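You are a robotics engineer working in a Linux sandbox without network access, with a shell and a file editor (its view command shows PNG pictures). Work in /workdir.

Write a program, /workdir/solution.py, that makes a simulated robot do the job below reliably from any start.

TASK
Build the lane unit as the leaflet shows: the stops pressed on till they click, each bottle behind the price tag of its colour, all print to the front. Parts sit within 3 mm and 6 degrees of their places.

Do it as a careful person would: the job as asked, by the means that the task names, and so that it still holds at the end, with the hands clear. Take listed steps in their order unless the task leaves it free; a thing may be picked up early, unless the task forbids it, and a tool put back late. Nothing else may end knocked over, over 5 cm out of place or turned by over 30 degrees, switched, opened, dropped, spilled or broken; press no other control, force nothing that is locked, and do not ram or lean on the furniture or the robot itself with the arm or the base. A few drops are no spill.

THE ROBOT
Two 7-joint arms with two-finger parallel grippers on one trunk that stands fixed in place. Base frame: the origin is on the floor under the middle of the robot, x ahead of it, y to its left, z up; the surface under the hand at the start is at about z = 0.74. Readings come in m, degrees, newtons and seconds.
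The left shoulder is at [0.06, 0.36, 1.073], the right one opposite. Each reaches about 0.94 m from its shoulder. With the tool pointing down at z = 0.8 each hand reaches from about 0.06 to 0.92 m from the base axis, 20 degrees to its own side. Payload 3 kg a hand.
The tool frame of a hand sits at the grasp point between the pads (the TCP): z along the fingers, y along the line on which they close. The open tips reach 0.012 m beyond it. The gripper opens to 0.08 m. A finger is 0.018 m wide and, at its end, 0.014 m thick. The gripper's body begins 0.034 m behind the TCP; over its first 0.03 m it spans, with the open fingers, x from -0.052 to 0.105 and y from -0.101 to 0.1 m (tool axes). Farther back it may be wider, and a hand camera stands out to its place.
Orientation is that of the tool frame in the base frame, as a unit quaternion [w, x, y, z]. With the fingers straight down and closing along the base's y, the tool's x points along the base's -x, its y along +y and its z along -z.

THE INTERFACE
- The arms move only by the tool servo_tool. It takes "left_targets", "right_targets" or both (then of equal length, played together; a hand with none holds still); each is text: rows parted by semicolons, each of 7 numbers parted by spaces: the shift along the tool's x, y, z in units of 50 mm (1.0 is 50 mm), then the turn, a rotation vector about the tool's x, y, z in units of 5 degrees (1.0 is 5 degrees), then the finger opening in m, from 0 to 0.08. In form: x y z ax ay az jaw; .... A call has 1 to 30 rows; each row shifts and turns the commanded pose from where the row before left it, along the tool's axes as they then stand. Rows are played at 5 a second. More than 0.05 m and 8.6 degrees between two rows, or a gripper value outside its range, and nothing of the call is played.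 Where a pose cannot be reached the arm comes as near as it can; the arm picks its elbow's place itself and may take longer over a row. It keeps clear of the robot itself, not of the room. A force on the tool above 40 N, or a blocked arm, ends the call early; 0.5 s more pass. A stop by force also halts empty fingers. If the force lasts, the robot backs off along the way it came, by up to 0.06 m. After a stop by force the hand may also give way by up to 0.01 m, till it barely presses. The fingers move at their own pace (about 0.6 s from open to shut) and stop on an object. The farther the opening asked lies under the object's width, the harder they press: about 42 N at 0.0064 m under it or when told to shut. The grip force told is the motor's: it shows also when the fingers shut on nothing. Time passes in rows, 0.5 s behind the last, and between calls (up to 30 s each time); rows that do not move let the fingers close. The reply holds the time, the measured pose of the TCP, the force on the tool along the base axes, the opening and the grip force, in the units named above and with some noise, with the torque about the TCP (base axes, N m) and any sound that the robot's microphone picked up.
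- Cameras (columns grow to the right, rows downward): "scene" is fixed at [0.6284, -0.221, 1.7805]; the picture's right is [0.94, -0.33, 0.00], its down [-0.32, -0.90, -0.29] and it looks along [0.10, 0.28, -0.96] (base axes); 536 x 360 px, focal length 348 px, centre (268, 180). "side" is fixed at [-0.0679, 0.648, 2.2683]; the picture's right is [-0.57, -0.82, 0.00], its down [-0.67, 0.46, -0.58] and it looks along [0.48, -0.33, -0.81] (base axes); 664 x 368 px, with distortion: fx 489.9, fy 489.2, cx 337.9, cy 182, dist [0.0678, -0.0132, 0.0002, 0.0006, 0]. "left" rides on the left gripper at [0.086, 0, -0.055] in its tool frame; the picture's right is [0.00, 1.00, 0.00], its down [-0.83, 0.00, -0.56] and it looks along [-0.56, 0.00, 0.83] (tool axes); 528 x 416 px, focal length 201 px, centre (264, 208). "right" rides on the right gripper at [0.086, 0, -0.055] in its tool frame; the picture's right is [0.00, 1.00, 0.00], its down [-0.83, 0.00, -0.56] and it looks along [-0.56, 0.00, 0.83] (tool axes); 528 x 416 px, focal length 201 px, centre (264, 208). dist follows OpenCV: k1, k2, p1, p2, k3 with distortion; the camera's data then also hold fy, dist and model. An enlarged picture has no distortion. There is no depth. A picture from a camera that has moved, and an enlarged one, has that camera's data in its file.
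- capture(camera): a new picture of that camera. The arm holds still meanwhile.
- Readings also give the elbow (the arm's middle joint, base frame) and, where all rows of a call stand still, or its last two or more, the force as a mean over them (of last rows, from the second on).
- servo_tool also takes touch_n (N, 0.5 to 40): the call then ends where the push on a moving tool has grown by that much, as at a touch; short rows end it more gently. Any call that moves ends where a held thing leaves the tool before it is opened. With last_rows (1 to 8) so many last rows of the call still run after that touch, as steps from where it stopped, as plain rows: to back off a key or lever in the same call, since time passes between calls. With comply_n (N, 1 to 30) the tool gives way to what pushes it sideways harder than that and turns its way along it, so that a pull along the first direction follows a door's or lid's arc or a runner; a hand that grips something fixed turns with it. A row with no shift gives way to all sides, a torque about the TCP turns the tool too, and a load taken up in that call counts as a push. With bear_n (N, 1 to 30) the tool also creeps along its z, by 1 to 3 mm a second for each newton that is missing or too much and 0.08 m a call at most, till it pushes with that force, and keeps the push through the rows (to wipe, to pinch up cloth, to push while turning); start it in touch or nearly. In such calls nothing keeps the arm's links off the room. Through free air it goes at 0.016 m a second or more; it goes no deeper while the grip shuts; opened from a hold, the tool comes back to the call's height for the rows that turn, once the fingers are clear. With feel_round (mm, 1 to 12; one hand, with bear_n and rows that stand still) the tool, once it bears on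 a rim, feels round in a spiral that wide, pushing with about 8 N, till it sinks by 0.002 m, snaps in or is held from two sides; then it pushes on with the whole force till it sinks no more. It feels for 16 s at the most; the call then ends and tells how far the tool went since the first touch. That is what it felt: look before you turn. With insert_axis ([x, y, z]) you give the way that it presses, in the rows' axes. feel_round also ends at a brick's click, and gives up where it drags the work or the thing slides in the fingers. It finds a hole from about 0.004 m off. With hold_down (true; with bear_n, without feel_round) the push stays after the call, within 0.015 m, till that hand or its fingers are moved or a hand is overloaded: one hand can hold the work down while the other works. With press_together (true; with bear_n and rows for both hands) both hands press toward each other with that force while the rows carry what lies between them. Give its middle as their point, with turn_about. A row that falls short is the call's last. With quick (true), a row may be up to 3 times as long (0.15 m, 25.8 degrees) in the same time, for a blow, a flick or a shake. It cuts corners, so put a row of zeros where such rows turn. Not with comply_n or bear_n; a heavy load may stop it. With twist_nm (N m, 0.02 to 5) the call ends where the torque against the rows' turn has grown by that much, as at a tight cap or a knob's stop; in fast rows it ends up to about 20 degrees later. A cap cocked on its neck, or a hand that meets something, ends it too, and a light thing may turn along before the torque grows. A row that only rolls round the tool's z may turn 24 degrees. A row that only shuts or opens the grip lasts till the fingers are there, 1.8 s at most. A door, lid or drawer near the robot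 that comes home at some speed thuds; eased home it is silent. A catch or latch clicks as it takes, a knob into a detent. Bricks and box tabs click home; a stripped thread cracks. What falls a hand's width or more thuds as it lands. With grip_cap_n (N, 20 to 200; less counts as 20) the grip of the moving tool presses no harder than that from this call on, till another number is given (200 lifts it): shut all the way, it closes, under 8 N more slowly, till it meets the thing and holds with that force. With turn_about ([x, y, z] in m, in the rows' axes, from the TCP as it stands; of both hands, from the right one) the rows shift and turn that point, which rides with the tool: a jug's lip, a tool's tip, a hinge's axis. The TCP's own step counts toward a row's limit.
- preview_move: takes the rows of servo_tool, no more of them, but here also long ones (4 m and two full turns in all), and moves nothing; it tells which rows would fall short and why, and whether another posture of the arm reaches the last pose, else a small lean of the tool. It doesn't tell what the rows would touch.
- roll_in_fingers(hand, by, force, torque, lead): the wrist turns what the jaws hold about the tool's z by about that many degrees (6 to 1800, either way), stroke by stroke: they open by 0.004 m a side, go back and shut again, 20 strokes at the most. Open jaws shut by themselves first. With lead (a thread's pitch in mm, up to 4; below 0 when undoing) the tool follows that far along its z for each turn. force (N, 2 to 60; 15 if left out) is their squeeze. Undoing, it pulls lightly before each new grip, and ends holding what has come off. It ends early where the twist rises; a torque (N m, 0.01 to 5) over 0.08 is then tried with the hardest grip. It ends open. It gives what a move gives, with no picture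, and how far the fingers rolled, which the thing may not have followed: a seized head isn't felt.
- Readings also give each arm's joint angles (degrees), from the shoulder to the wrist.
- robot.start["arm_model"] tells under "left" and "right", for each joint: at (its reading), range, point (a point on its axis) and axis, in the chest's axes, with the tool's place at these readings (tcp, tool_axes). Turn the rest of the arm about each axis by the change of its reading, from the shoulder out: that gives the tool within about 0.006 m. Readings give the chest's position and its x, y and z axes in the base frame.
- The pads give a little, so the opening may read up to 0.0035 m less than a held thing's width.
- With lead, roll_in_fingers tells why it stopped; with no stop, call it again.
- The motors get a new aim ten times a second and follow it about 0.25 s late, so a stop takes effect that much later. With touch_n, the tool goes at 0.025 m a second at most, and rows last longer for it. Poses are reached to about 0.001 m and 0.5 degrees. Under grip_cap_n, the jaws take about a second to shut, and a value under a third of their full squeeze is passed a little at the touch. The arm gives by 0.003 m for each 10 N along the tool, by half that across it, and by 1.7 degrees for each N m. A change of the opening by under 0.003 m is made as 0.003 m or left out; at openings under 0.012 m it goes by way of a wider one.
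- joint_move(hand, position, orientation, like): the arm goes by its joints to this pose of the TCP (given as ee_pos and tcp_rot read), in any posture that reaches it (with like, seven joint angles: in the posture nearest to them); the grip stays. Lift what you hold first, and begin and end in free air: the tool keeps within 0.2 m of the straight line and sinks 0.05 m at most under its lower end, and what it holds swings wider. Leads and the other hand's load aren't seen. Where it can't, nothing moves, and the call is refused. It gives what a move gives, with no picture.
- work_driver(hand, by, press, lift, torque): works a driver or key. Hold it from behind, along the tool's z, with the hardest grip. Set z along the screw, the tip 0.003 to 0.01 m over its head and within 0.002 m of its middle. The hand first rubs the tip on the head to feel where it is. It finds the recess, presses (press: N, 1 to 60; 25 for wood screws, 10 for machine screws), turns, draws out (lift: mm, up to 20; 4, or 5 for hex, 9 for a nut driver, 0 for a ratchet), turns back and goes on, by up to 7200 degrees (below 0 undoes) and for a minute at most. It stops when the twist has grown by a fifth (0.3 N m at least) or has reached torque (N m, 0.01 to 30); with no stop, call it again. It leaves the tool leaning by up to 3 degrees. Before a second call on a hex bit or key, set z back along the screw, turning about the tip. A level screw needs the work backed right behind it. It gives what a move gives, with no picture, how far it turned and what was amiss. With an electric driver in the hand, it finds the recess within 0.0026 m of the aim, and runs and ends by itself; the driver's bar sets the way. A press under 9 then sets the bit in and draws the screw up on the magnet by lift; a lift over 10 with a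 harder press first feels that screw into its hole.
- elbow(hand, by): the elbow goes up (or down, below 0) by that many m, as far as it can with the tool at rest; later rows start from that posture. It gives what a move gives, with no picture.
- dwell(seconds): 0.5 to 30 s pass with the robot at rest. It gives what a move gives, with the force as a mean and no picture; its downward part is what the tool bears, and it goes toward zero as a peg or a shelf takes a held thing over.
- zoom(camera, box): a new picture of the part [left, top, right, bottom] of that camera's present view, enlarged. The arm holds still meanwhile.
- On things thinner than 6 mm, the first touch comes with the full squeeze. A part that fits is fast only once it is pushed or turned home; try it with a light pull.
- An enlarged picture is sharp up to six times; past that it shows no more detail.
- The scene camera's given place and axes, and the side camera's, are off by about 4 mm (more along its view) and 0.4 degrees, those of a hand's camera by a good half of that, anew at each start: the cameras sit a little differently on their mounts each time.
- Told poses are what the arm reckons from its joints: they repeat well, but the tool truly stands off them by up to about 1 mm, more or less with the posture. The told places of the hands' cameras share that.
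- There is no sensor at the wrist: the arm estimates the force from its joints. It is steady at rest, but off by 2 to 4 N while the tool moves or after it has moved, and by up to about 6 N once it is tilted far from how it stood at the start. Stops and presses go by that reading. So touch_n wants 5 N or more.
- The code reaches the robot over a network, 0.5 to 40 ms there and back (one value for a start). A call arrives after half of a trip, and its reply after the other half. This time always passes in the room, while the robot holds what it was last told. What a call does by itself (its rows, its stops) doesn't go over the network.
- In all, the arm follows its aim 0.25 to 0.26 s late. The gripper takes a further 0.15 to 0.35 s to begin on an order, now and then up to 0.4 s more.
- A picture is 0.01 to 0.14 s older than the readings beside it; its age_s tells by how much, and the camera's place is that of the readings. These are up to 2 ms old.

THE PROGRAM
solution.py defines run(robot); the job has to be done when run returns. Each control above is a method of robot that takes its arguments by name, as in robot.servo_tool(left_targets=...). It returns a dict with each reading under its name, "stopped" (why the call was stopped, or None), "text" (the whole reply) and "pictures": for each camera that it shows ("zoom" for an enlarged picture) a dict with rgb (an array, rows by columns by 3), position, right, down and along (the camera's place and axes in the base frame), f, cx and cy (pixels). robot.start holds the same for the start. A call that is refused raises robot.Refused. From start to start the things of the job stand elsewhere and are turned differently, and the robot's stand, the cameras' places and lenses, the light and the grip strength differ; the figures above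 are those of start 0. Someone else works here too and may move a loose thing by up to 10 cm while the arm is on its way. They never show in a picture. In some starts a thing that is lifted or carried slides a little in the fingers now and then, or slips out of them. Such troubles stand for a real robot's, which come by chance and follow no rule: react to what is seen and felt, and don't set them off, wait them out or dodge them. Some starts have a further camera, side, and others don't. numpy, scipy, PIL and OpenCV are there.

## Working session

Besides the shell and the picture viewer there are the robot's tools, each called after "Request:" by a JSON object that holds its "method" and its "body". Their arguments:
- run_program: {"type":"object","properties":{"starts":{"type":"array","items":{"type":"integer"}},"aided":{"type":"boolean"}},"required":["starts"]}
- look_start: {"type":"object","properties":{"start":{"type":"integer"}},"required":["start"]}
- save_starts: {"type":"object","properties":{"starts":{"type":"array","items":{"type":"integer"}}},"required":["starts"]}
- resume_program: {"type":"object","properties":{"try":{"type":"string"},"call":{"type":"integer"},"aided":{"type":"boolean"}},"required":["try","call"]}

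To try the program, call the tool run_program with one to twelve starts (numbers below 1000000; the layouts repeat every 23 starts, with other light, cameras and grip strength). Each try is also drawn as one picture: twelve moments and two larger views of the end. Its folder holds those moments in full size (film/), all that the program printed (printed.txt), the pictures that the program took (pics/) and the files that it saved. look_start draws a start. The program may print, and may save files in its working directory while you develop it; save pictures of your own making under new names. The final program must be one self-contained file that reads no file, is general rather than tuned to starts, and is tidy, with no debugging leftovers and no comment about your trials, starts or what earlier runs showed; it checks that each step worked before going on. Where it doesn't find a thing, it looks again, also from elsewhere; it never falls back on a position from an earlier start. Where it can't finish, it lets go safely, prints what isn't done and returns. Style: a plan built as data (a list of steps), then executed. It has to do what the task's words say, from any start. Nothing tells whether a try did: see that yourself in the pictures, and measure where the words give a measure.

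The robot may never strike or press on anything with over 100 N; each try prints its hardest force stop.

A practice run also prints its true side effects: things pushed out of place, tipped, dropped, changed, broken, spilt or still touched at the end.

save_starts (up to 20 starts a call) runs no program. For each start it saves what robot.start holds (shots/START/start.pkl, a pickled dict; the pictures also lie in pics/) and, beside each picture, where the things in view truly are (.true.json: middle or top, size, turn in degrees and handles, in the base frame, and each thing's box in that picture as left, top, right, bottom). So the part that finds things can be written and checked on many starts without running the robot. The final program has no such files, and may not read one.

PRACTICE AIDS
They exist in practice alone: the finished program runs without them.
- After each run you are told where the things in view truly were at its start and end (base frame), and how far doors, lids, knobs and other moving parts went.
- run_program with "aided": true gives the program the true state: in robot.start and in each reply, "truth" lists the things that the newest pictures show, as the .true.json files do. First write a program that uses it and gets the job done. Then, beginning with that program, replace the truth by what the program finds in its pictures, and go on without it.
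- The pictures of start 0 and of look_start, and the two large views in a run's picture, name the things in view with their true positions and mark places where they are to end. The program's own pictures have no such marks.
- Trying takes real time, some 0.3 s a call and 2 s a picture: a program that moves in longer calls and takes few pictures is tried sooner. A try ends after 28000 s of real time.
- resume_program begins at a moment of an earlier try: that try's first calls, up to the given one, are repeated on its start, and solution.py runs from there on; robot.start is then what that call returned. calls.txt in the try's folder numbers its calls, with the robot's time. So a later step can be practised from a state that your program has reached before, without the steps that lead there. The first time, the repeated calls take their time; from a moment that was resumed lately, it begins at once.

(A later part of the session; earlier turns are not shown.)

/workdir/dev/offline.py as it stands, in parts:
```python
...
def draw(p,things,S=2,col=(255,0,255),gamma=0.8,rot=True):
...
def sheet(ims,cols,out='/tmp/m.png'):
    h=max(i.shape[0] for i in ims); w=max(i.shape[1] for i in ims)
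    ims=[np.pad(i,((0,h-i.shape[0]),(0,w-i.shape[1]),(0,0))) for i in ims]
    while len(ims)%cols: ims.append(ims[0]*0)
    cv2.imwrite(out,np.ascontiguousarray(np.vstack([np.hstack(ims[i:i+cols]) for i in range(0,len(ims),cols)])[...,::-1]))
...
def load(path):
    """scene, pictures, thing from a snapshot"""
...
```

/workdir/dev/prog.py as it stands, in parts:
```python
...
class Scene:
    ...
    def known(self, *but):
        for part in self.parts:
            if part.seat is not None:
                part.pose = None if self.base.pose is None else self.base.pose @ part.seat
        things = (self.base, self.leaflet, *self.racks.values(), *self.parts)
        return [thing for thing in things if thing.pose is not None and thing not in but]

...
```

Request:
{"method": "run_program", "body": {"starts": [3,14], "aided": true}}

```text
start 3: the program ran to its end; ended at 702 s after 567 calls; force stops 0; side effects: none; picture: runs/014_start3/film.png
truly, at the start (base frame, m): lane divider middle [0.665, 0.437, 0.77], turned -90.0 degrees; lane divider middle [0.665, 0.392, 0.77], turned -90.0 degrees; lane divider middle [0.665, 0.347, 0.77], turned -90.0 degrees; lane divider middle [0.665, 0.302, 0.77], turned -90.0 degrees; front fence middle [0.802, 0.38, 0.764], turned -90.0 degrees; back board middle [0.868, 0.38, 0.821], turned -90.0 degrees; price tag middle [0.745, -0.26, 0.763], turned -90.0 degrees; small shampoo bottle middle [0.871, -0.19, 0.791], turned -72.0 degrees; price tag middle [0.745, -0.11, 0.763], turned -90.0 degrees; small conditioner bottle middle [0.843, -0.301, 0.791], turned -110.0 degrees; price tag middle [0.745, -0.185, 0.763], turned -90.0 degrees; small conditioner bottle middle [0.824, -0.082, 0.791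], turned 0.0 degrees; lane stop middle [0.644, -0.012, 0.77], turned -81.0 degrees; lane stop middle [0.577, -0.103, 0.77], turned -99.0 degrees; lane stop middle [0.621, -0.296, 0.77], turned -86.0 degrees; lane unit base middle [0.765, 0.1, 0.755], turned -90.0 degrees
truly, at the end (base frame, m): lane divider middle [0.776, 0.015, 0.778], turned -90.0 degrees; lane divider middle [0.776, 0.127, 0.778], turned -90.0 degrees; lane divider middle [0.777, 0.183, 0.778], turned -90.0 degrees; lane divider middle [0.777, 0.071, 0.778], turned -90.0 degrees; front fence middle [0.722, 0.1, 0.772], turned -91.0 degrees; back board middle [0.831, 0.099, 0.829], turned -91.0 degrees; price tag middle [0.697, 0.156, 0.771], turned -91.0 degrees; small shampoo bottle middle [0.742, 0.154, 0.805], turned -91.0 degrees; price tag middle [0.696, 0.099, 0.771], turned -90.0 degrees; small conditioner bottle middle [0.744, 0.098, 0.805], turned -91.0 degrees; price tag middle [0.696, 0.043, 0.771], turned -91.0 degrees; small conditioner bottle middle [0.742, 0.044, 0.805], turned -90.0 degrees; lane stop middle [0.772, 0.155, 0.784], turned -90.0 degrees; lane stop middle [0.772, 0.099, 0.784], turned -90.0 degrees; lane stop middle [0.771, 0.043, 0.784], turned -91.0 degrees; lane unit base middle [0.763, 0.099, 0.755], turned -91.0 degrees
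middle stop: the left hand has no clear way
orange bottle: the part does not sit in its place
green tag: no grasp suits the part
nts.append(shift(apply(pose, thing.shape.middle)[:2] - apply(flat, thing.shape.middle)[:2], 0) @ flat)
                 ~~~~~^^^^^^^^^^^^^^^^^^^^^^^^^^^^^^^^^^^^^^^^^^^^^^^^^^^^^^^^^^^^^^^^^^^^^^^^^^^^^^
  File "solution.py", line 24, in shift
    T[:3, 3] = np.ravel(offset)
               ~~~~~~~~^^^^^^^^
    return asanyarray(a).ravel(order=order)
           ~~~~~~~~~~^^^
ValueError: setting an array element with a sequence. The requested array has an inhomogeneous shape after 1 dimensions. The detected shape was (2,) + inhomogeneous part.

start 14: the program ran to its end; ended at 609 s after 484 calls; force stops 0; side effects: none; picture: runs/014_start14/film.png
truly, at the start (base frame, m): lane divider middle [0.665, 0.387, 0.77], turned -90.0 degrees; lane divider middle [0.665, 0.342, 0.77], turned -90.0 degrees; lane divider middle [0.665, 0.297, 0.77], turned -90.0 degrees; lane divider middle [0.665, 0.252, 0.77], turned -90.0 degrees; front fence middle [0.802, 0.33, 0.764], turned -90.0 degrees; back board middle [0.868, 0.33, 0.821], turned -90.0 degrees; price tag middle [0.745, -0.31, 0.763], turned -90.0 degrees; small shampoo bottle middle [0.941, -0.152, 0.791], turned 48.0 degrees; price tag middle [0.745, -0.16, 0.763], turned -90.0 degrees; small conditioner bottle middle [0.844, -0.234, 0.791], turned -118.0 degrees; price tag middle [0.745, -0.235, 0.763], turned -90.0 degrees; small conditioner bottle middle [0.793, -0.211, 0.791], turned -87.0 degrees; lane stop middle [0.592, -0.116, 0.77], turned -52.0 degrees; lane stop middle [0.69, -0.128, 0.77], turned -88.0 degrees; lane stop middle [0.599,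 -0.237, 0.77], turned -91.0 degrees; lane unit base middle [0.765, 0.05, 0.755], turned -90.0 degrees
truly, at the end (base frame, m): lane divider middle [0.773, 0.079, 0.778], turned -89.0 degrees; lane divider middle [0.772, 0.135, 0.778], turned -89.0 degrees; lane divider middle [0.774, 0.023, 0.778], turned -89.0 degrees; lane divider middle [0.775, -0.033, 0.778], turned -90.0 degrees; front fence middle [0.719, 0.05, 0.772], turned -89.0 degrees; back board middle [0.868, 0.33, 0.821], turned -90.0 degrees; price tag middle [0.693, 0.105, 0.771], turned -89.0 degrees; small shampoo bottle middle [0.941, -0.152, 0.791], turned 48.0 degrees; price tag middle [0.693, 0.05, 0.771], turned -89.0 degrees; small conditioner bottle middle [0.738, 0.053, 0.805], turned -89.0 degrees; price tag middle [0.695, -0.007, 0.771], turned -89.0 degrees; small conditioner bottle middle [0.741, -0.004, 0.805], turned -90.0 degrees; lane stop middle [0.77, -0.005, 0.784], turned -90.0 degrees; lane stop middle [0.768, 0.107, 0.784], turned -89.0 degrees; lane stop middle [0.769, 0.051, 0.784], turned -90.0 degrees; lane unit base middle [0.761, 0.05, 0.755], turned -89.0 degrees
front fence: the fingers do not get hold of the part
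yellow bottle: the part does not sit in its place
green bottle: no grasp suits the part
nts.append(shift(apply(pose, thing.shape.middle)[:2] - apply(flat, thing.shape.middle)[:2], 0) @ flat)
                 ~~~~~^^^^^^^^^^^^^^^^^^^^^^^^^^^^^^^^^^^^^^^^^^^^^^^^^^^^^^^^^^^^^^^^^^^^^^^^^^^^^^
  File "solution.py", line 24, in shift
    T[:3, 3] = np.ravel(offset)
               ~~~~~~~~^^^^^^^^
    return asanyarray(a).ravel(order=order)
           ~~~~~~~~~~^^^
ValueError: setting an array element with a sequence. The requested array has an inhomogeneous shape after 1 dimensions. The detected shape was (2,) + inhomogeneous part.
```

```bash
cd /workdir && W=200 dev/lg 014_start3 | grep -v "felt\|^\[1[0-9]\] find" | awk '/=====/{p=($0~/middle stop|bottle|board|fence|green tag/)} p' | cut -c1-200 | head -110
```

```text
[65] ===== middle stop 141s
[65] ROUTE stop/black left 7 (-13 0 57) w34 lean0 r600 q34 -> lean0 r661 q20 final 0s
[70] check stop/black sup 0.92 e 0.96 len 5.2 moved (-0.6 0.4 -0.0)(-0.0 -0.0 0.2)
[78] TROUBLE the left hand has no clear way
[79] ===== middle stop 162s
[79] ROUTE stop/black left 27 (-13 0 57) w34 - -> lean0 r661 q20 final 0s
[87] register True sup 0.83 e 0.83 len 14.5 (764.3 98.9 739.7)(0.0 -0.0 -0.1) ['(0.27 -1.30 -2.23 0.02 0.14 0.13)']
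[87] in_hand stop/black sup 0.49 e 0.70 len 7.0 slid (-0.5 0.0 -0.1)(0.3 -0.3 1.4) on base (8.9 1.0 33.2)(-0.3 -0.3 -1.3) 
[258] ===== green tag 420s
[258] ROUTE tag/green right 13 (0 0 28) w44 lean30 r538 q13 -> lean30 r675 q52 final 0s
[263] check bottle/orange sup 0.77 e 0.84 len 8.4 moved (0.1 -0.1 0.0)(0.0 0.0 -2.2)
[263] check bottle/yellow sup 0.77 e 0.80 len 8.4 moved (0.3 0.8 -0.0)(0.0 0.0 -0.9)
[263] check bottle/green sup 0.93 e 0.88 len 7.9 moved (0.0 0.7 0.0)(0.0 0.0 -0.1)
[263] check tag/green sup 0.95 e 0.92 len 8.3 moved (1.2 0.1 0.0)(-0.0 0.0 0.3)
[276] register True sup 0.69 e 0.64 len 8.4 (764.1 99.8 740.2)(0.1 0.1 -0.4) ['(1.66 0.05 -2.05 -0.17 -0.11 0.13)']
[276] in_hand tag/green sup 0.92 e 0.84 len 7.9 slid (-2.9 -0.1 -0.1)(0.1 8.0 0.3) on base (-69.1 55.7 31.7)(-0.1 8.1 -0.4) 
[277] ROUTE tag/green right 14 (-2 0 26) w44 - -> lean38 r665 q58 final 0s
[283] register True sup 0.66 e 0.60 len 9.5 (766.7 99.9 740.3)(0.0 0.0 -0.1) ['(0.69 1.82 -1.77 -0.20 -0.11 -0.13)']
[283] in_hand tag/green sup 0.93 e 0.87 len 7.9 slid (-0.1 0.0 0.1)(-0.1 0.9 0.3) on base (-70.2 56.5 32.7)(0.4 1.3 -0.5) 
[288] register True sup 0.63 e 0.65 len 8.4 (762.9 99.6 740.7)(0.1 0.0 -0.4) ['(1.26 -0.01 -2.32 -0.03 -0.11 0.11)']
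[288] in_hand tag/green sup 0.80 e 0.75 len 9.1 slid (-0.1 -0.0 0.1)(0.0 -0.3 -0.3) on base (-64.2 55.7 24.6)(-0.6 -0.1 0.5) 
[293] register True sup 0.68 e 0.69 len 8.8 (763.5 99.8 740.5)(0.1 0.0 -0.3) ['(1.79 0.22 -2.54 -0.04 -0.14 0.01)']
[293] in_hand tag/green sup 0.80 e 0.74 len 9.0 slid (-0.0 -0.0 0.0)(-0.0 -0.1 -0.0) on base (-67.8 55.9 25.5)(0.1 -0.1 0.1) 
[305] register True sup 0.66 e 0.61 len 10.6 (765.0 98.9 739.7)(0.0 -0.1 -0.4) ['(-0.25 0.87 -2.01 -0.08 0.03 -0.03)']
[305] check tag/green sup 0.94 e 0.89 len 9.9 moved (-1.3 0.5 0.6)(-0.7 1.2 -1.3)
[305] sits tag/green True sup 0.77 e 0.65 len 9.7
[341] ===== front fence 505s
[341] ROUTE fence/pale blue left 65 (0 -78 27) w4 lean50 r702 q-70 -> lean50 r601 q-63 via 2s
[346] check fence/pale blue sup 0.91 e 0.99 len 4.0 moved (1.0 -0.3 -0.0)(-0.0 -0.0 -0.0)
[360] ROUTE fence/pale blue left 11 (0 0 34) w4 lean5 r532 q-84 -> lean5 r634 q-67 final 1s
[363] check fence/pale blue sup 0.90 e 0.98 len 4.0 moved (-1.1 0.1 -0.0)(0.0 -0.0 0.0)
[378] register True sup 0.75 e 0.68 len 11.4 (763.4 98.8 739.4)(0.0 -0.1 -0.5) ['(0.70 -1.05 -3.48 -0.03 0.09 0.12)']
[378] in_hand fence/pale blue sup 0.96 e 0.98 len 5.1 slid (-0.4 -0.1 -0.0)(0.1 0.3 -0.2) on base (-41.6 0.4 34.9)(0.0 0.3 0.3) 
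[393] register True sup 0.71 e 0.68 len 13.7 (762.5 98.7 739.3)(0.0 -0.1 -0.5) ['(1.30 -0.79 -3.00 -0.04 0.05 0.06)']
[393] check fence/pale blue sup 0.79 e 0.96 len 7.4 moved (0.2 0.3 -0.1)(-0.1 0.1 -0.1)
[393] sits fence/pale blue True sup 0.74 e 0.87 len 7.4
[393] ===== green bottle 567s
[393] ROUTE bottle/green right 16 (0 0 90) w38 lean35 r651 q-8 -> lean35 r690 q51 final 0s
[398] check bottle/orange sup 0.76 e 0.80 len 7.3 moved (0.7 0.4 0.0)(0.0 0.0 0.4)
[398] check bottle/yellow sup 0.96 e 0.97 len 2.5 moved (1.2 -1.2 0.0)(-0.0 0.0 1.6)
[398] check bottle/green sup 0.83 e 0.73 len 8.3 moved (-0.2 -0.2 0.0)(-0.0 0.0 0.5)
[412] register True sup 0.59 e 0.64 len 8.8 (762.6 99.6 740.5)(0.0 0.0 -0.4) ['(0.57 0.13 -2.31 -0.01 -0.07 -0.03)']
[412] in_hand bottle/green sup 0.87 e 0.83 len 13.9 slid (0.7 -0.0 -1.2)(-0.5 -0.1 -0.3) on base (-22.1 55.5 83.9)(0.2 -0.3 0.3) 
[420] register True sup 0.66 e 0.64 len 8.3 (762.8 99.4 740.4)(0.0 -0.1 -0.4) ['(1.28 0.58 -4.02 0.02 -0.04 -0.08)']
[420] check bottle/green sup 0.79 e 0.76 len 11.3 moved (-1.0 -1.1 0.3)(-0.3 0.8 -1.5)
[420] sits bottle/green True sup 0.62 e 0.53 len 11.2
[420] ===== orange bottle 599s
[420] ROUTE bottle/orange right 17 (0 0 90) w38 lean35 r699 q-84 -> lean35 r622 q44 final 0s
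[427] check bottle/orange sup 0.87 e 0.80 len 8.3 moved (-0.7 -0.2 0.0)(-0.0 0.0 -0.4)
[441] register True sup 0.64 e 0.67 len 9.3 (762.4 99.5 740.0)(0.0 -0.0 -0.4) ['(0.68 0.37 -1.95 -0.02 -0.07 0.02)']
[441] in_hand bottle/orange sup 0.87 e 0.86 len 13.7 slid (0.0 0.0 -1.0)(0.4 0.1 -0.2) on base (-21.9 -57.0 85.2)(-0.4 0.4 -0.1) 
[448] register True sup 0.69 e 0.69 len 9.0 (762.6 99.2 739.8)(0.0 -0.0 -0.3) ['(0.73 0.60 -1.93 0.03 -0.09 0.01)']
[448] check bottle/orange sup 0.81 e 0.81 len 10.9 moved (-3.0 1.2 0.8)(-0.0 1.2 -0.4)
[448] sits bottle/orange False sup 0.46 e 0.40 len 11.1
[448] TROUBLE the part does not sit in its place
[448] ===== yellow bottle 634s
[448] ROUTE bottle/yellow right 15 (0 0 90) w26 lean30 r670 q-79 -> lean30 r686 q-67 final 0s
[453] check bottle/yellow sup 0.80 e 0.73 len 5.1 moved (-1.5 2.5 0.0)(-0.0 -0.0 -2.5)
[466] register True sup 0.68 e 0.67 len 8.8 (763.0 99.3 740.0)(-0.0 -0.0 -0.3) ['(0.27 0.35 -2.37 0.06 0.06 -0.01)']
[466] in_hand bottle/yellow sup 0.75 e 0.74 len 10.6 slid (0.6 0.4 -1.5)(-0.3 -0.1 -0.3) on base (-23.4 -2.0 86.1)(-0.3 0.3 0.2) 
[477] register True sup 0.71 e 0.68 len 8.5 (763.1 99.2 739.6)(-0.0 -0.0 -0.3) ['(0.17 0.35 -1.92 0.02 0.07 -0.02)']
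[477] check bottle/yellow sup 0.61 e 0.59 len 6.7 moved (-0.7 -2.2 1.2)(-0.8 1.1 -0.6)
[477] sits bottle/yellow True sup 0.40 e 0.37 len 5.8
[477] ===== orange bottle 663s
[477] ROUTE bottle/orange left 2 (0 0 90) w26 lean5 r659 q-67 -> lean5 r657 q-67 final 0s
[482] check bottle/orange sup 0.66 e 0.73 len 2.6 moved (0.2 -3.2 -2.5)(-0.2 -0.2 -0.5)
[497] register True sup 0.67 e 0.62 len 8.8 (762.7 100.5 740.3)(-0.1 -0.0 -0.5) ['(0.37 -0.74 -2.31 -0.07 -0.08 0.09)']
[497] in_hand bottle/orange sup 0.68 e 0.69 len 10.3 slid (2.6 -0.2 -4.0)(-0.7 0.1 -0.5) on base (-19.2 -54.3 86.6)(0.0 -0.6 0.9) 
[506] register True sup 0.71 e 0.64 len 8.6 (763.4 101.4 740.0)(-0.1 -0.1 -0.7) ['(-0.44 -0.97 -2.42 -0.17 -0.01 0.20)']
[506] check bottle/orange sup 0.60 e 0.59 len 8.2 moved (-1.1 -0.1 1.3)(0.2 0.8 0.7)
[506] sits bottle/orange True sup 0.46 e 0.42 len 8.1
[506] ===== back board 694s
[506] ROUTE board/teal left 44 (0 20 136) w4 lean16 r711 q-98 askew-4 -> lean15 r706 q-77 final 0s
[511] check board/teal sup 0.58 e 0.84 len 3.7 moved (1.8 -0.7 -0.0)(-0.0 0.0 0.7)
[522] register True sup 0.68 e 0.63 len 10.6 (762.5 103.0 740.1)(-0.0 -0.1 -0.4) ['(-1.64 0.70 -0.45 -0.18 -0.12 -0.15)']
[522] in_hand board/teal sup 0.79 e 0.89 len 8.0 slid (2.1 0.0 -0.5)(0.2 -0.0 -0.2) on base (67.2 2.2 40.2)(-0.3 0.4 -0.2) 
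[537] register True sup 0.74 e 0.75 len 10.2 (763.3 99.3 739.5)(0.0 -0.0 -0.4) ['(0.21 -0.65 -1.69 0.10 -0.01 -0.05)']
[537] check board/teal sup 0.78 e 0.86 len 9.3 moved (-0.2 -0.6 1.5)(-0.2 -0.1 -0.0)
[537] sits board/teal True sup 0.65 e 0.63 len 9.2
[541] preview refused left 3 (716.3 52.4 984.7)(-65.3 157.7 5.7)
[542] preview refused left 4 (716.3 52.4 984.7)(-65.3 157.7 5.7)
[543] preview refused left 4 (716.3 52.4 984.7)(-65.3 157.7 5.7)
[544] preview refused left 6 (716.3 52.4 984.7)(-65.3 157.7 5.7)
[549] register True sup 0.79 e 0.73 len 12.6 (763.1 97.9 738.6)(-0.0 0.0 -0.3) ['(0.07 -0.33 -0.12 -0.06 -0.13 -0.12)']
[549] check board/teal sup 0.89 e 0.89 len 4.6 moved (-0.4 0.2 1.3)(-0.0 0.0 -0.1)
[549] sits board/teal True sup 0.74 e 0.65 len 4.6
[549] check fence/pale blue sup 0.88 e 0.95 len 5.3 moved (-0.2 0.4 0.6)(-0.1 -0.1 -0.2)
[549] sits fence/pale blue True sup 0.82 e 0.85 len 5.3
[549] check bottle/orange sup 0.57 e 0.65 len 10.6 moved (-2.0 0.4 1.2)(-0.4 1.0 0.4)
[549] sits bottle/orange True sup 0.38 e 0.40 len 10.8
[549] check bottle/yellow sup 0.50 e 0.58 len 12.2 moved (0.7 0.7 1.8)(1.0 -0.2 1.1)
[549] sits bottle/yellow True sup 0.33 e 0.34 len 11.8
[549] check bottle/green sup 0.64 e 0.74 len 10.8 moved (-1.8 0.3 1.0)(0.4 0.9 -0.2)
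[549] sits bottle/green True sup 0.51 e 0.53 len 10.8
[549] check tag/orange sup 0.81 e 0.82 len 10.8 moved (4.7 3.2 3.3)(7.4 -9.7 0.4)
[549] sits tag/orange False sup 0.72 e 0.80 len 7.6
[549] check tag/yellow sup 0.71 e 0.78 len 11.2 moved (4.6 -2.4 2.1)(-6.1 -9.4 -0.2)
[549] sits tag/yellow False sup 0.61 e 0.69 len 7.8
[549] check tag/green sup 0.82 e 0.80 len 10.8 moved (4.8 -2.6 2.9)(-7.4 -9.7 -0.6)
[549] sits tag/green False sup 0.67 e 0.68 len 7.7
[549] check divider/white sup 0.80 e 0.98 len 3.8 moved (-0.6 0.5 1.4)(0.0 -0.2 -0.0)
[549] sits divider/white True sup 0.55 e 0.67 len 3.7
[549] check divider/white sup 0.88 e 0.98 len 4.6 moved (-0.3 0.6 1.1)(0.4 -0.3 0.0)
[549] sits divider/white True sup 0.69 e 0.74 len 4.7
[549] check divider/white sup 0.88 e 0.95 len 4.7 moved (0.1 -0.4 1.2)(-0.4 -0.3 0.2)
[549] sits divider/white True sup 0.73 e 0.80 len 4.7
[549] check divider/white sup 0.78 e 0.96 len 3.8 moved (0.1 -0.4 1.4)(-0.2 -0.2 0.0)
[549] sits divider/white True sup 0.60 e 0.72 len 3.7
[549] ===== green tag 737s
[549] ROUTE tag/green NONE 1s
```

View /workdir/runs/014_start3/film.png

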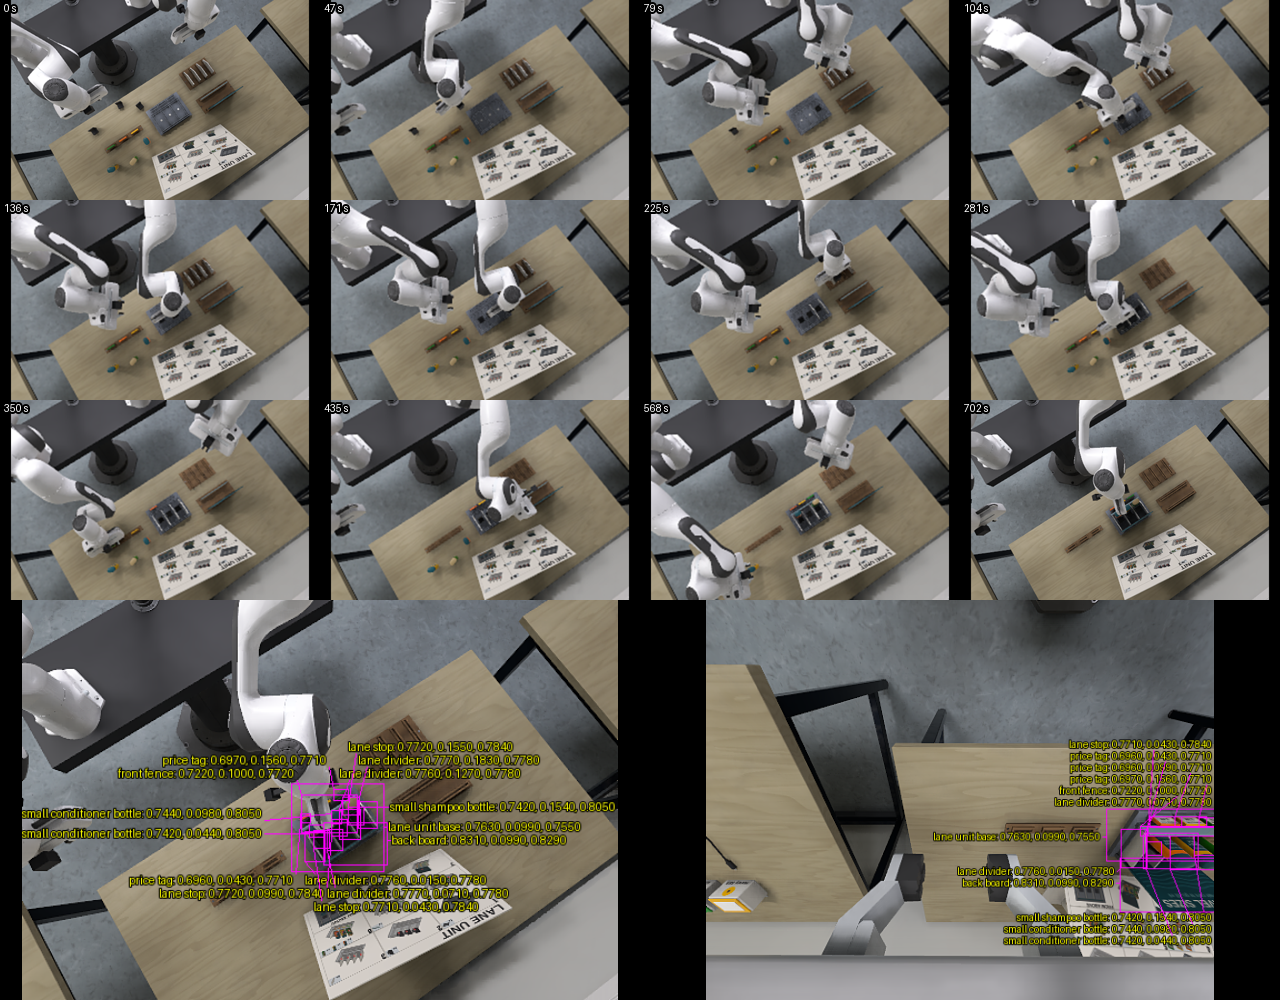

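```bash
cd /workdir && ls runs/014_start3/o44* runs/014_start3/o54* runs/014_start3/s448* runs/014_start3/s549*; python3 - <<'EOF'
import sys; sys.path.insert(0,'/workdir/dev')
from offline import *
import glob
ims=[]
for f in (glob.glob('runs/014_start3/s448_sits*')[0],'runs/014_start3/s549_sits0.pkl'):
    S,pics,t=load(f)
    for p in pics: ims.append(draw(p,S.known(),S=1.7))
sheet(ims,2)
EOF
```

```text
runs/014_start3/o441_hand.jpg
runs/014_start3/o448_check.jpg
runs/014_start3/o549_check.jpg
runs/014_start3/s448_check.pkl
runs/014_start3/s448_reg.pkl
runs/014_start3/s448_sits2.pkl
runs/014_start3/s549_check.pkl
runs/014_start3/s549_reg.pkl
runs/014_start3/s549_sits0.pkl
runs/014_start3/s549_sits1.pkl
runs/014_start3/s549_sits11.pkl
runs/014_start3/s549_sits12.pkl
runs/014_start3/s549_sits13.pkl
runs/014_start3/s549_sits14.pkl
runs/014_start3/s549_sits2.pkl
runs/014_start3/s549_sits3.pkl
runs/014_start3/s549_sits4.pkl
runs/014_start3/s549_sits5.pkl
runs/014_start3/s549_sits6.pkl
runs/014_start3/s549_sits7.pkl
```

View /tmp/m.png

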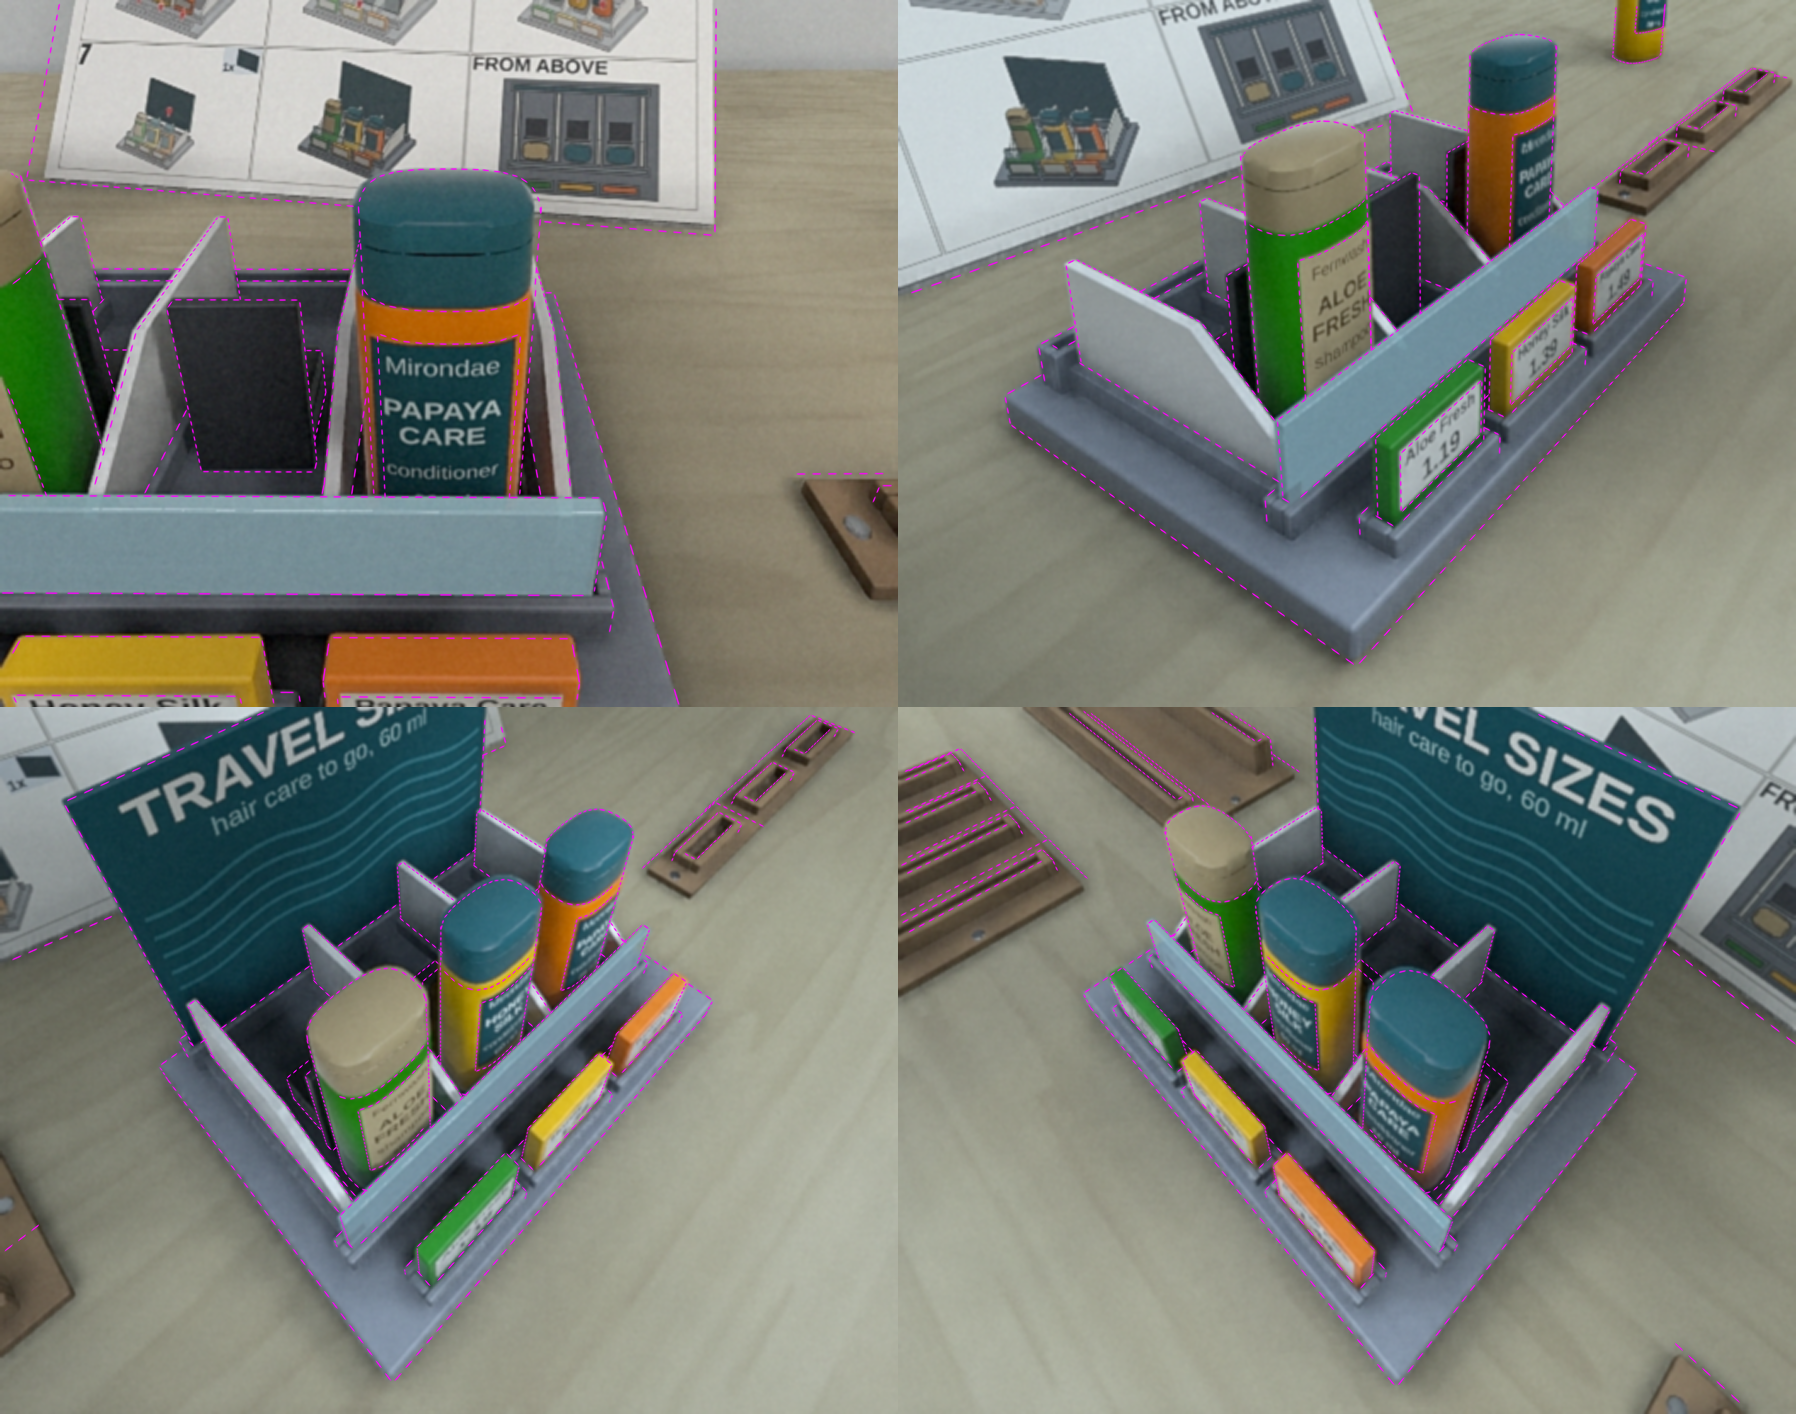

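```bash
cd /workdir && W=200 dev/lg 014_start14 | grep -v "felt" | awk '/=====/{p=($0~/bottle|board|fence/)} /leaflet|find bottle/{print} p' | cut -c1-180 | head -48; n=$(grep -m1 "TROUBLE the fingers" runs/014_start14/log.txt | sed 's/\[\([0-9]*\)\].*/\1/'); W=230 dev/lg 014_start14 $((n-9)) $n
```

```text
[14] leaflet (944.5 170.4 740.0)(-0.0 -0.0 10.4)
[14] find bottle/orange sup 0.61 e 0.61 len 24.6 (791.0 -211.0 740.0)(0.0 0.0 5.7)   3s 
[14] find bottle/yellow sup 0.60 e 0.66 len 28.8 (840.6 -235.4 740.0)(-0.0 0.0 -26.7)   3s 
[14] find bottle/green sup 0.70 e 0.59 len 19.9 (937.6 -152.6 740.0)(-0.0 0.0 136.7)   3s 
[341] ===== front fence 528s
[341] ROUTE fence/pale blue left 62 (0 78 27) w4 lean55 r707 q70 -> lean55 r441 q85 via 2s
[346] check fence/pale blue sup 0.92 e 0.95 len 4.0 moved (1.6 -1.1 -0.0)(0.0 0.0 0.2)
[352] TROUBLE the fingers do not get hold of the part
[353] ===== front fence 544s
[353] ROUTE fence/pale blue left 89 (0 78 27) w4 lean55 r707 q70 -> lean55 r441 q85 via 2s
[358] check fence/pale blue sup 0.91 e 0.93 len 2.6 moved (0.5 0.9 0.0)(-0.0 0.0 -0.0)
[368] ROUTE fence/pale blue left 9 (0 0 34) w4 lean0 r547 q-43 -> lean0 r646 q-64 final 1s
[369] preview refused left 3 (621.2 79.6 870.0)(102.8 147.7 -0.0)
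[372] check fence/pale blue sup 0.91 e 0.93 len 4.8 moved (-0.5 2.4 -0.0)(0.0 -0.0 -0.3)
[387] register True sup 0.71 e 0.67 len 9.3 (759.8 50.4 739.3)(-0.0 -0.1 0.5) ['(0.97 0.29 -2.89 -0.02 -0.11 0.19)']
[387] in_hand fence/pale blue sup 0.97 e 0.98 len 5.7 slid (-1.1 0.1 -0.1)(0.3 0.4 -0.1) on base (-40.0 -1.2 33.3)(0.4 0.2 0.4) 
[394] register True sup 0.72 e 0.67 len 14.3 (760.5 51.1 739.2)(0.0 -0.0 0.7) ['(1.04 0.89 -2.81 0.08 -0.15 0.08)']
[394] check fence/pale blue sup 0.82 e 0.93 len 7.4 moved (-0.1 0.2 -0.4)(-0.0 -0.5 0.0)
[394] sits fence/pale blue True sup 0.70 e 0.70 len 7.4
[394] ===== orange bottle 600s
[394] ROUTE bottle/orange right 0 (0 0 90) w38 lean5 r644 q9 -> lean5 r664 q28 final 0s
[399] check bottle/yellow sup 0.80 e 0.80 len 4.5 moved (-0.9 0.3 -0.0)(0.0 0.0 -0.3)
[399] check bottle/green sup 0.85 e 0.78 len 4.2 moved (1.6 1.3 -0.0)(-0.0 0.0 -0.7)
[399] check bottle/orange sup 0.68 e 0.73 len 8.2 moved (-0.6 0.7 -0.0)(0.0 -0.0 0.6)
[409] register True sup 0.71 e 0.66 len 13.3 (760.7 50.5 738.6)(0.1 -0.0 0.7) ['(0.64 0.86 -1.52 0.10 -0.11 -0.28)']
[409] in_hand bottle/orange sup 0.84 e 0.82 len 13.3 slid (-0.3 -0.1 -0.0)(0.2 0.0 -1.1) on base (-21.1 -55.2 85.0)(-0.2 0.1 0.7) 
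[424] register True sup 0.73 e 0.69 len 12.1 (760.1 50.3 738.1)(0.1 -0.0 0.7) ['(0.67 0.31 -0.96 0.11 -0.07 -0.18)']
[424] check bottle/orange sup 0.69 e 0.73 len 12.0 moved (-1.2 1.6 0.9)(0.1 1.3 -0.5)
[424] sits bottle/orange True sup 0.17 e 0.20 len 12.2
[424] ===== yellow bottle 632s
[424] ROUTE bottle/yellow right 6 (0 0 90) w26 lean25 r660 q-61 -> lean25 r668 q-69 final 0s
[429] check bottle/green sup 0.64 e 0.55 len 5.8 moved (-0.9 -0.7 -0.0)(-0.0 -0.0 3.7)
[429] check bottle/yellow sup 0.75 e 0.69 len 5.1 moved (1.4 0.5 -0.0)(0.0 0.0 -1.7)
[444] register True sup 0.66 e 0.63 len 9.5 (760.7 49.7 739.1)(0.0 -0.0 0.7) ['(-0.24 0.63 -1.22 0.07 -0.14 -0.22)']
[444] in_hand bottle/yellow sup 0.75 e 0.74 len 10.8 slid (-0.2 0.6 0.4)(-0.7 0.4 -1.7) on base (-23.3 -1.2 83.8)(-0.6 0.3 1.6) 
[449] register True sup 0.68 e 0.63 len 9.4 (760.1 49.2 739.3)(0.0 -0.0 0.8) ['(0.03 0.23 -1.65 0.14 -0.17 -0.24)']
[449] in_hand bottle/yellow sup 0.69 e 0.70 len 10.4 slid (0.7 -0.2 -0.4)(0.2 1.1 0.0) on base (-20.0 -0.8 77.3)(-0.7 -0.3 0.1) 
[464] register True sup 0.70 e 0.66 len 9.2 (760.4 49.8 738.7)(-0.0 -0.0 0.7) ['(-0.32 0.56 -1.08 0.07 -0.06 -0.24)']
[464] check bottle/yellow sup 0.63 e 0.58 len 7.4 moved (-1.1 1.2 1.1)(-0.9 0.1 0.3)
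[464] sits bottle/yellow False sup 0.42 e 0.38 len 7.2
[464] TROUBLE the part does not sit in its place
[464] ===== green bottle 672s
[464] ROUTE bottle/green right 69 (-0 6 97) w26 lean60 r714 q-74 -> lean60 r426 q57 via 1s
[469] check bottle/green sup 0.61 e 0.53 len 3.8 moved (1.8 -4.5 -0.0)(-0.0 -0.0 8.5)
[469] ROUTE bottle/green NONE 0s
[469] TROUBLE no grasp suits the part
[469] ===== green bottle 677s
[478] find bottle/green sup 0.74 e 0.66 len 17.1 (940.3 -151.9 738.9)(-0.4 -0.1 139.2)  ODD 3s TRUTH d(-1.0 0.1 -1.1) yaw 48.0 tilt 0
[343]     r t=439.1 19  (500.1 -419.5 1051.8) F (0.2 -0.5 -0.9) op 15.2 
[345]     l t=444.7 24  (801.5 407.9 870.7) F (-1.6 0.2 -0.6) op 24.1 
[346] check fence/pale blue sup 0.92 e 0.95 len 4.0 moved (1.6 -1.1 -0.0)(0.0 0.0 0.2)
[347]     l t=446.2 4  (802.9 406.2 817.9) F (0.3 -0.1 1.2) op 24.1 
[348]     l t=448.5 9 {'touch_n': 7} (802.4 406.7 773.1) F (0.1 0.7 0.3) op 24.1 
[349]     l t=449.2 1  (802.4 406.6 773.1) F (-0.1 0.4 0.1) op 24.1 
[350]     l t=450.4 1  (802.4 405.4 772.4) F (-1.9 -0.1 1.2) op 13.2 
[351]     l t=451.9 1  (803.3 405.8 772.1) F (0.0 -0.2 -0.6) op 24.1 
[352]     l t=453.2 4  (802.3 406.2 818.2) F (0.4 0.4 -2.2) op 24.1 
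[352] TROUBLE the fingers do not get hold of the part
```

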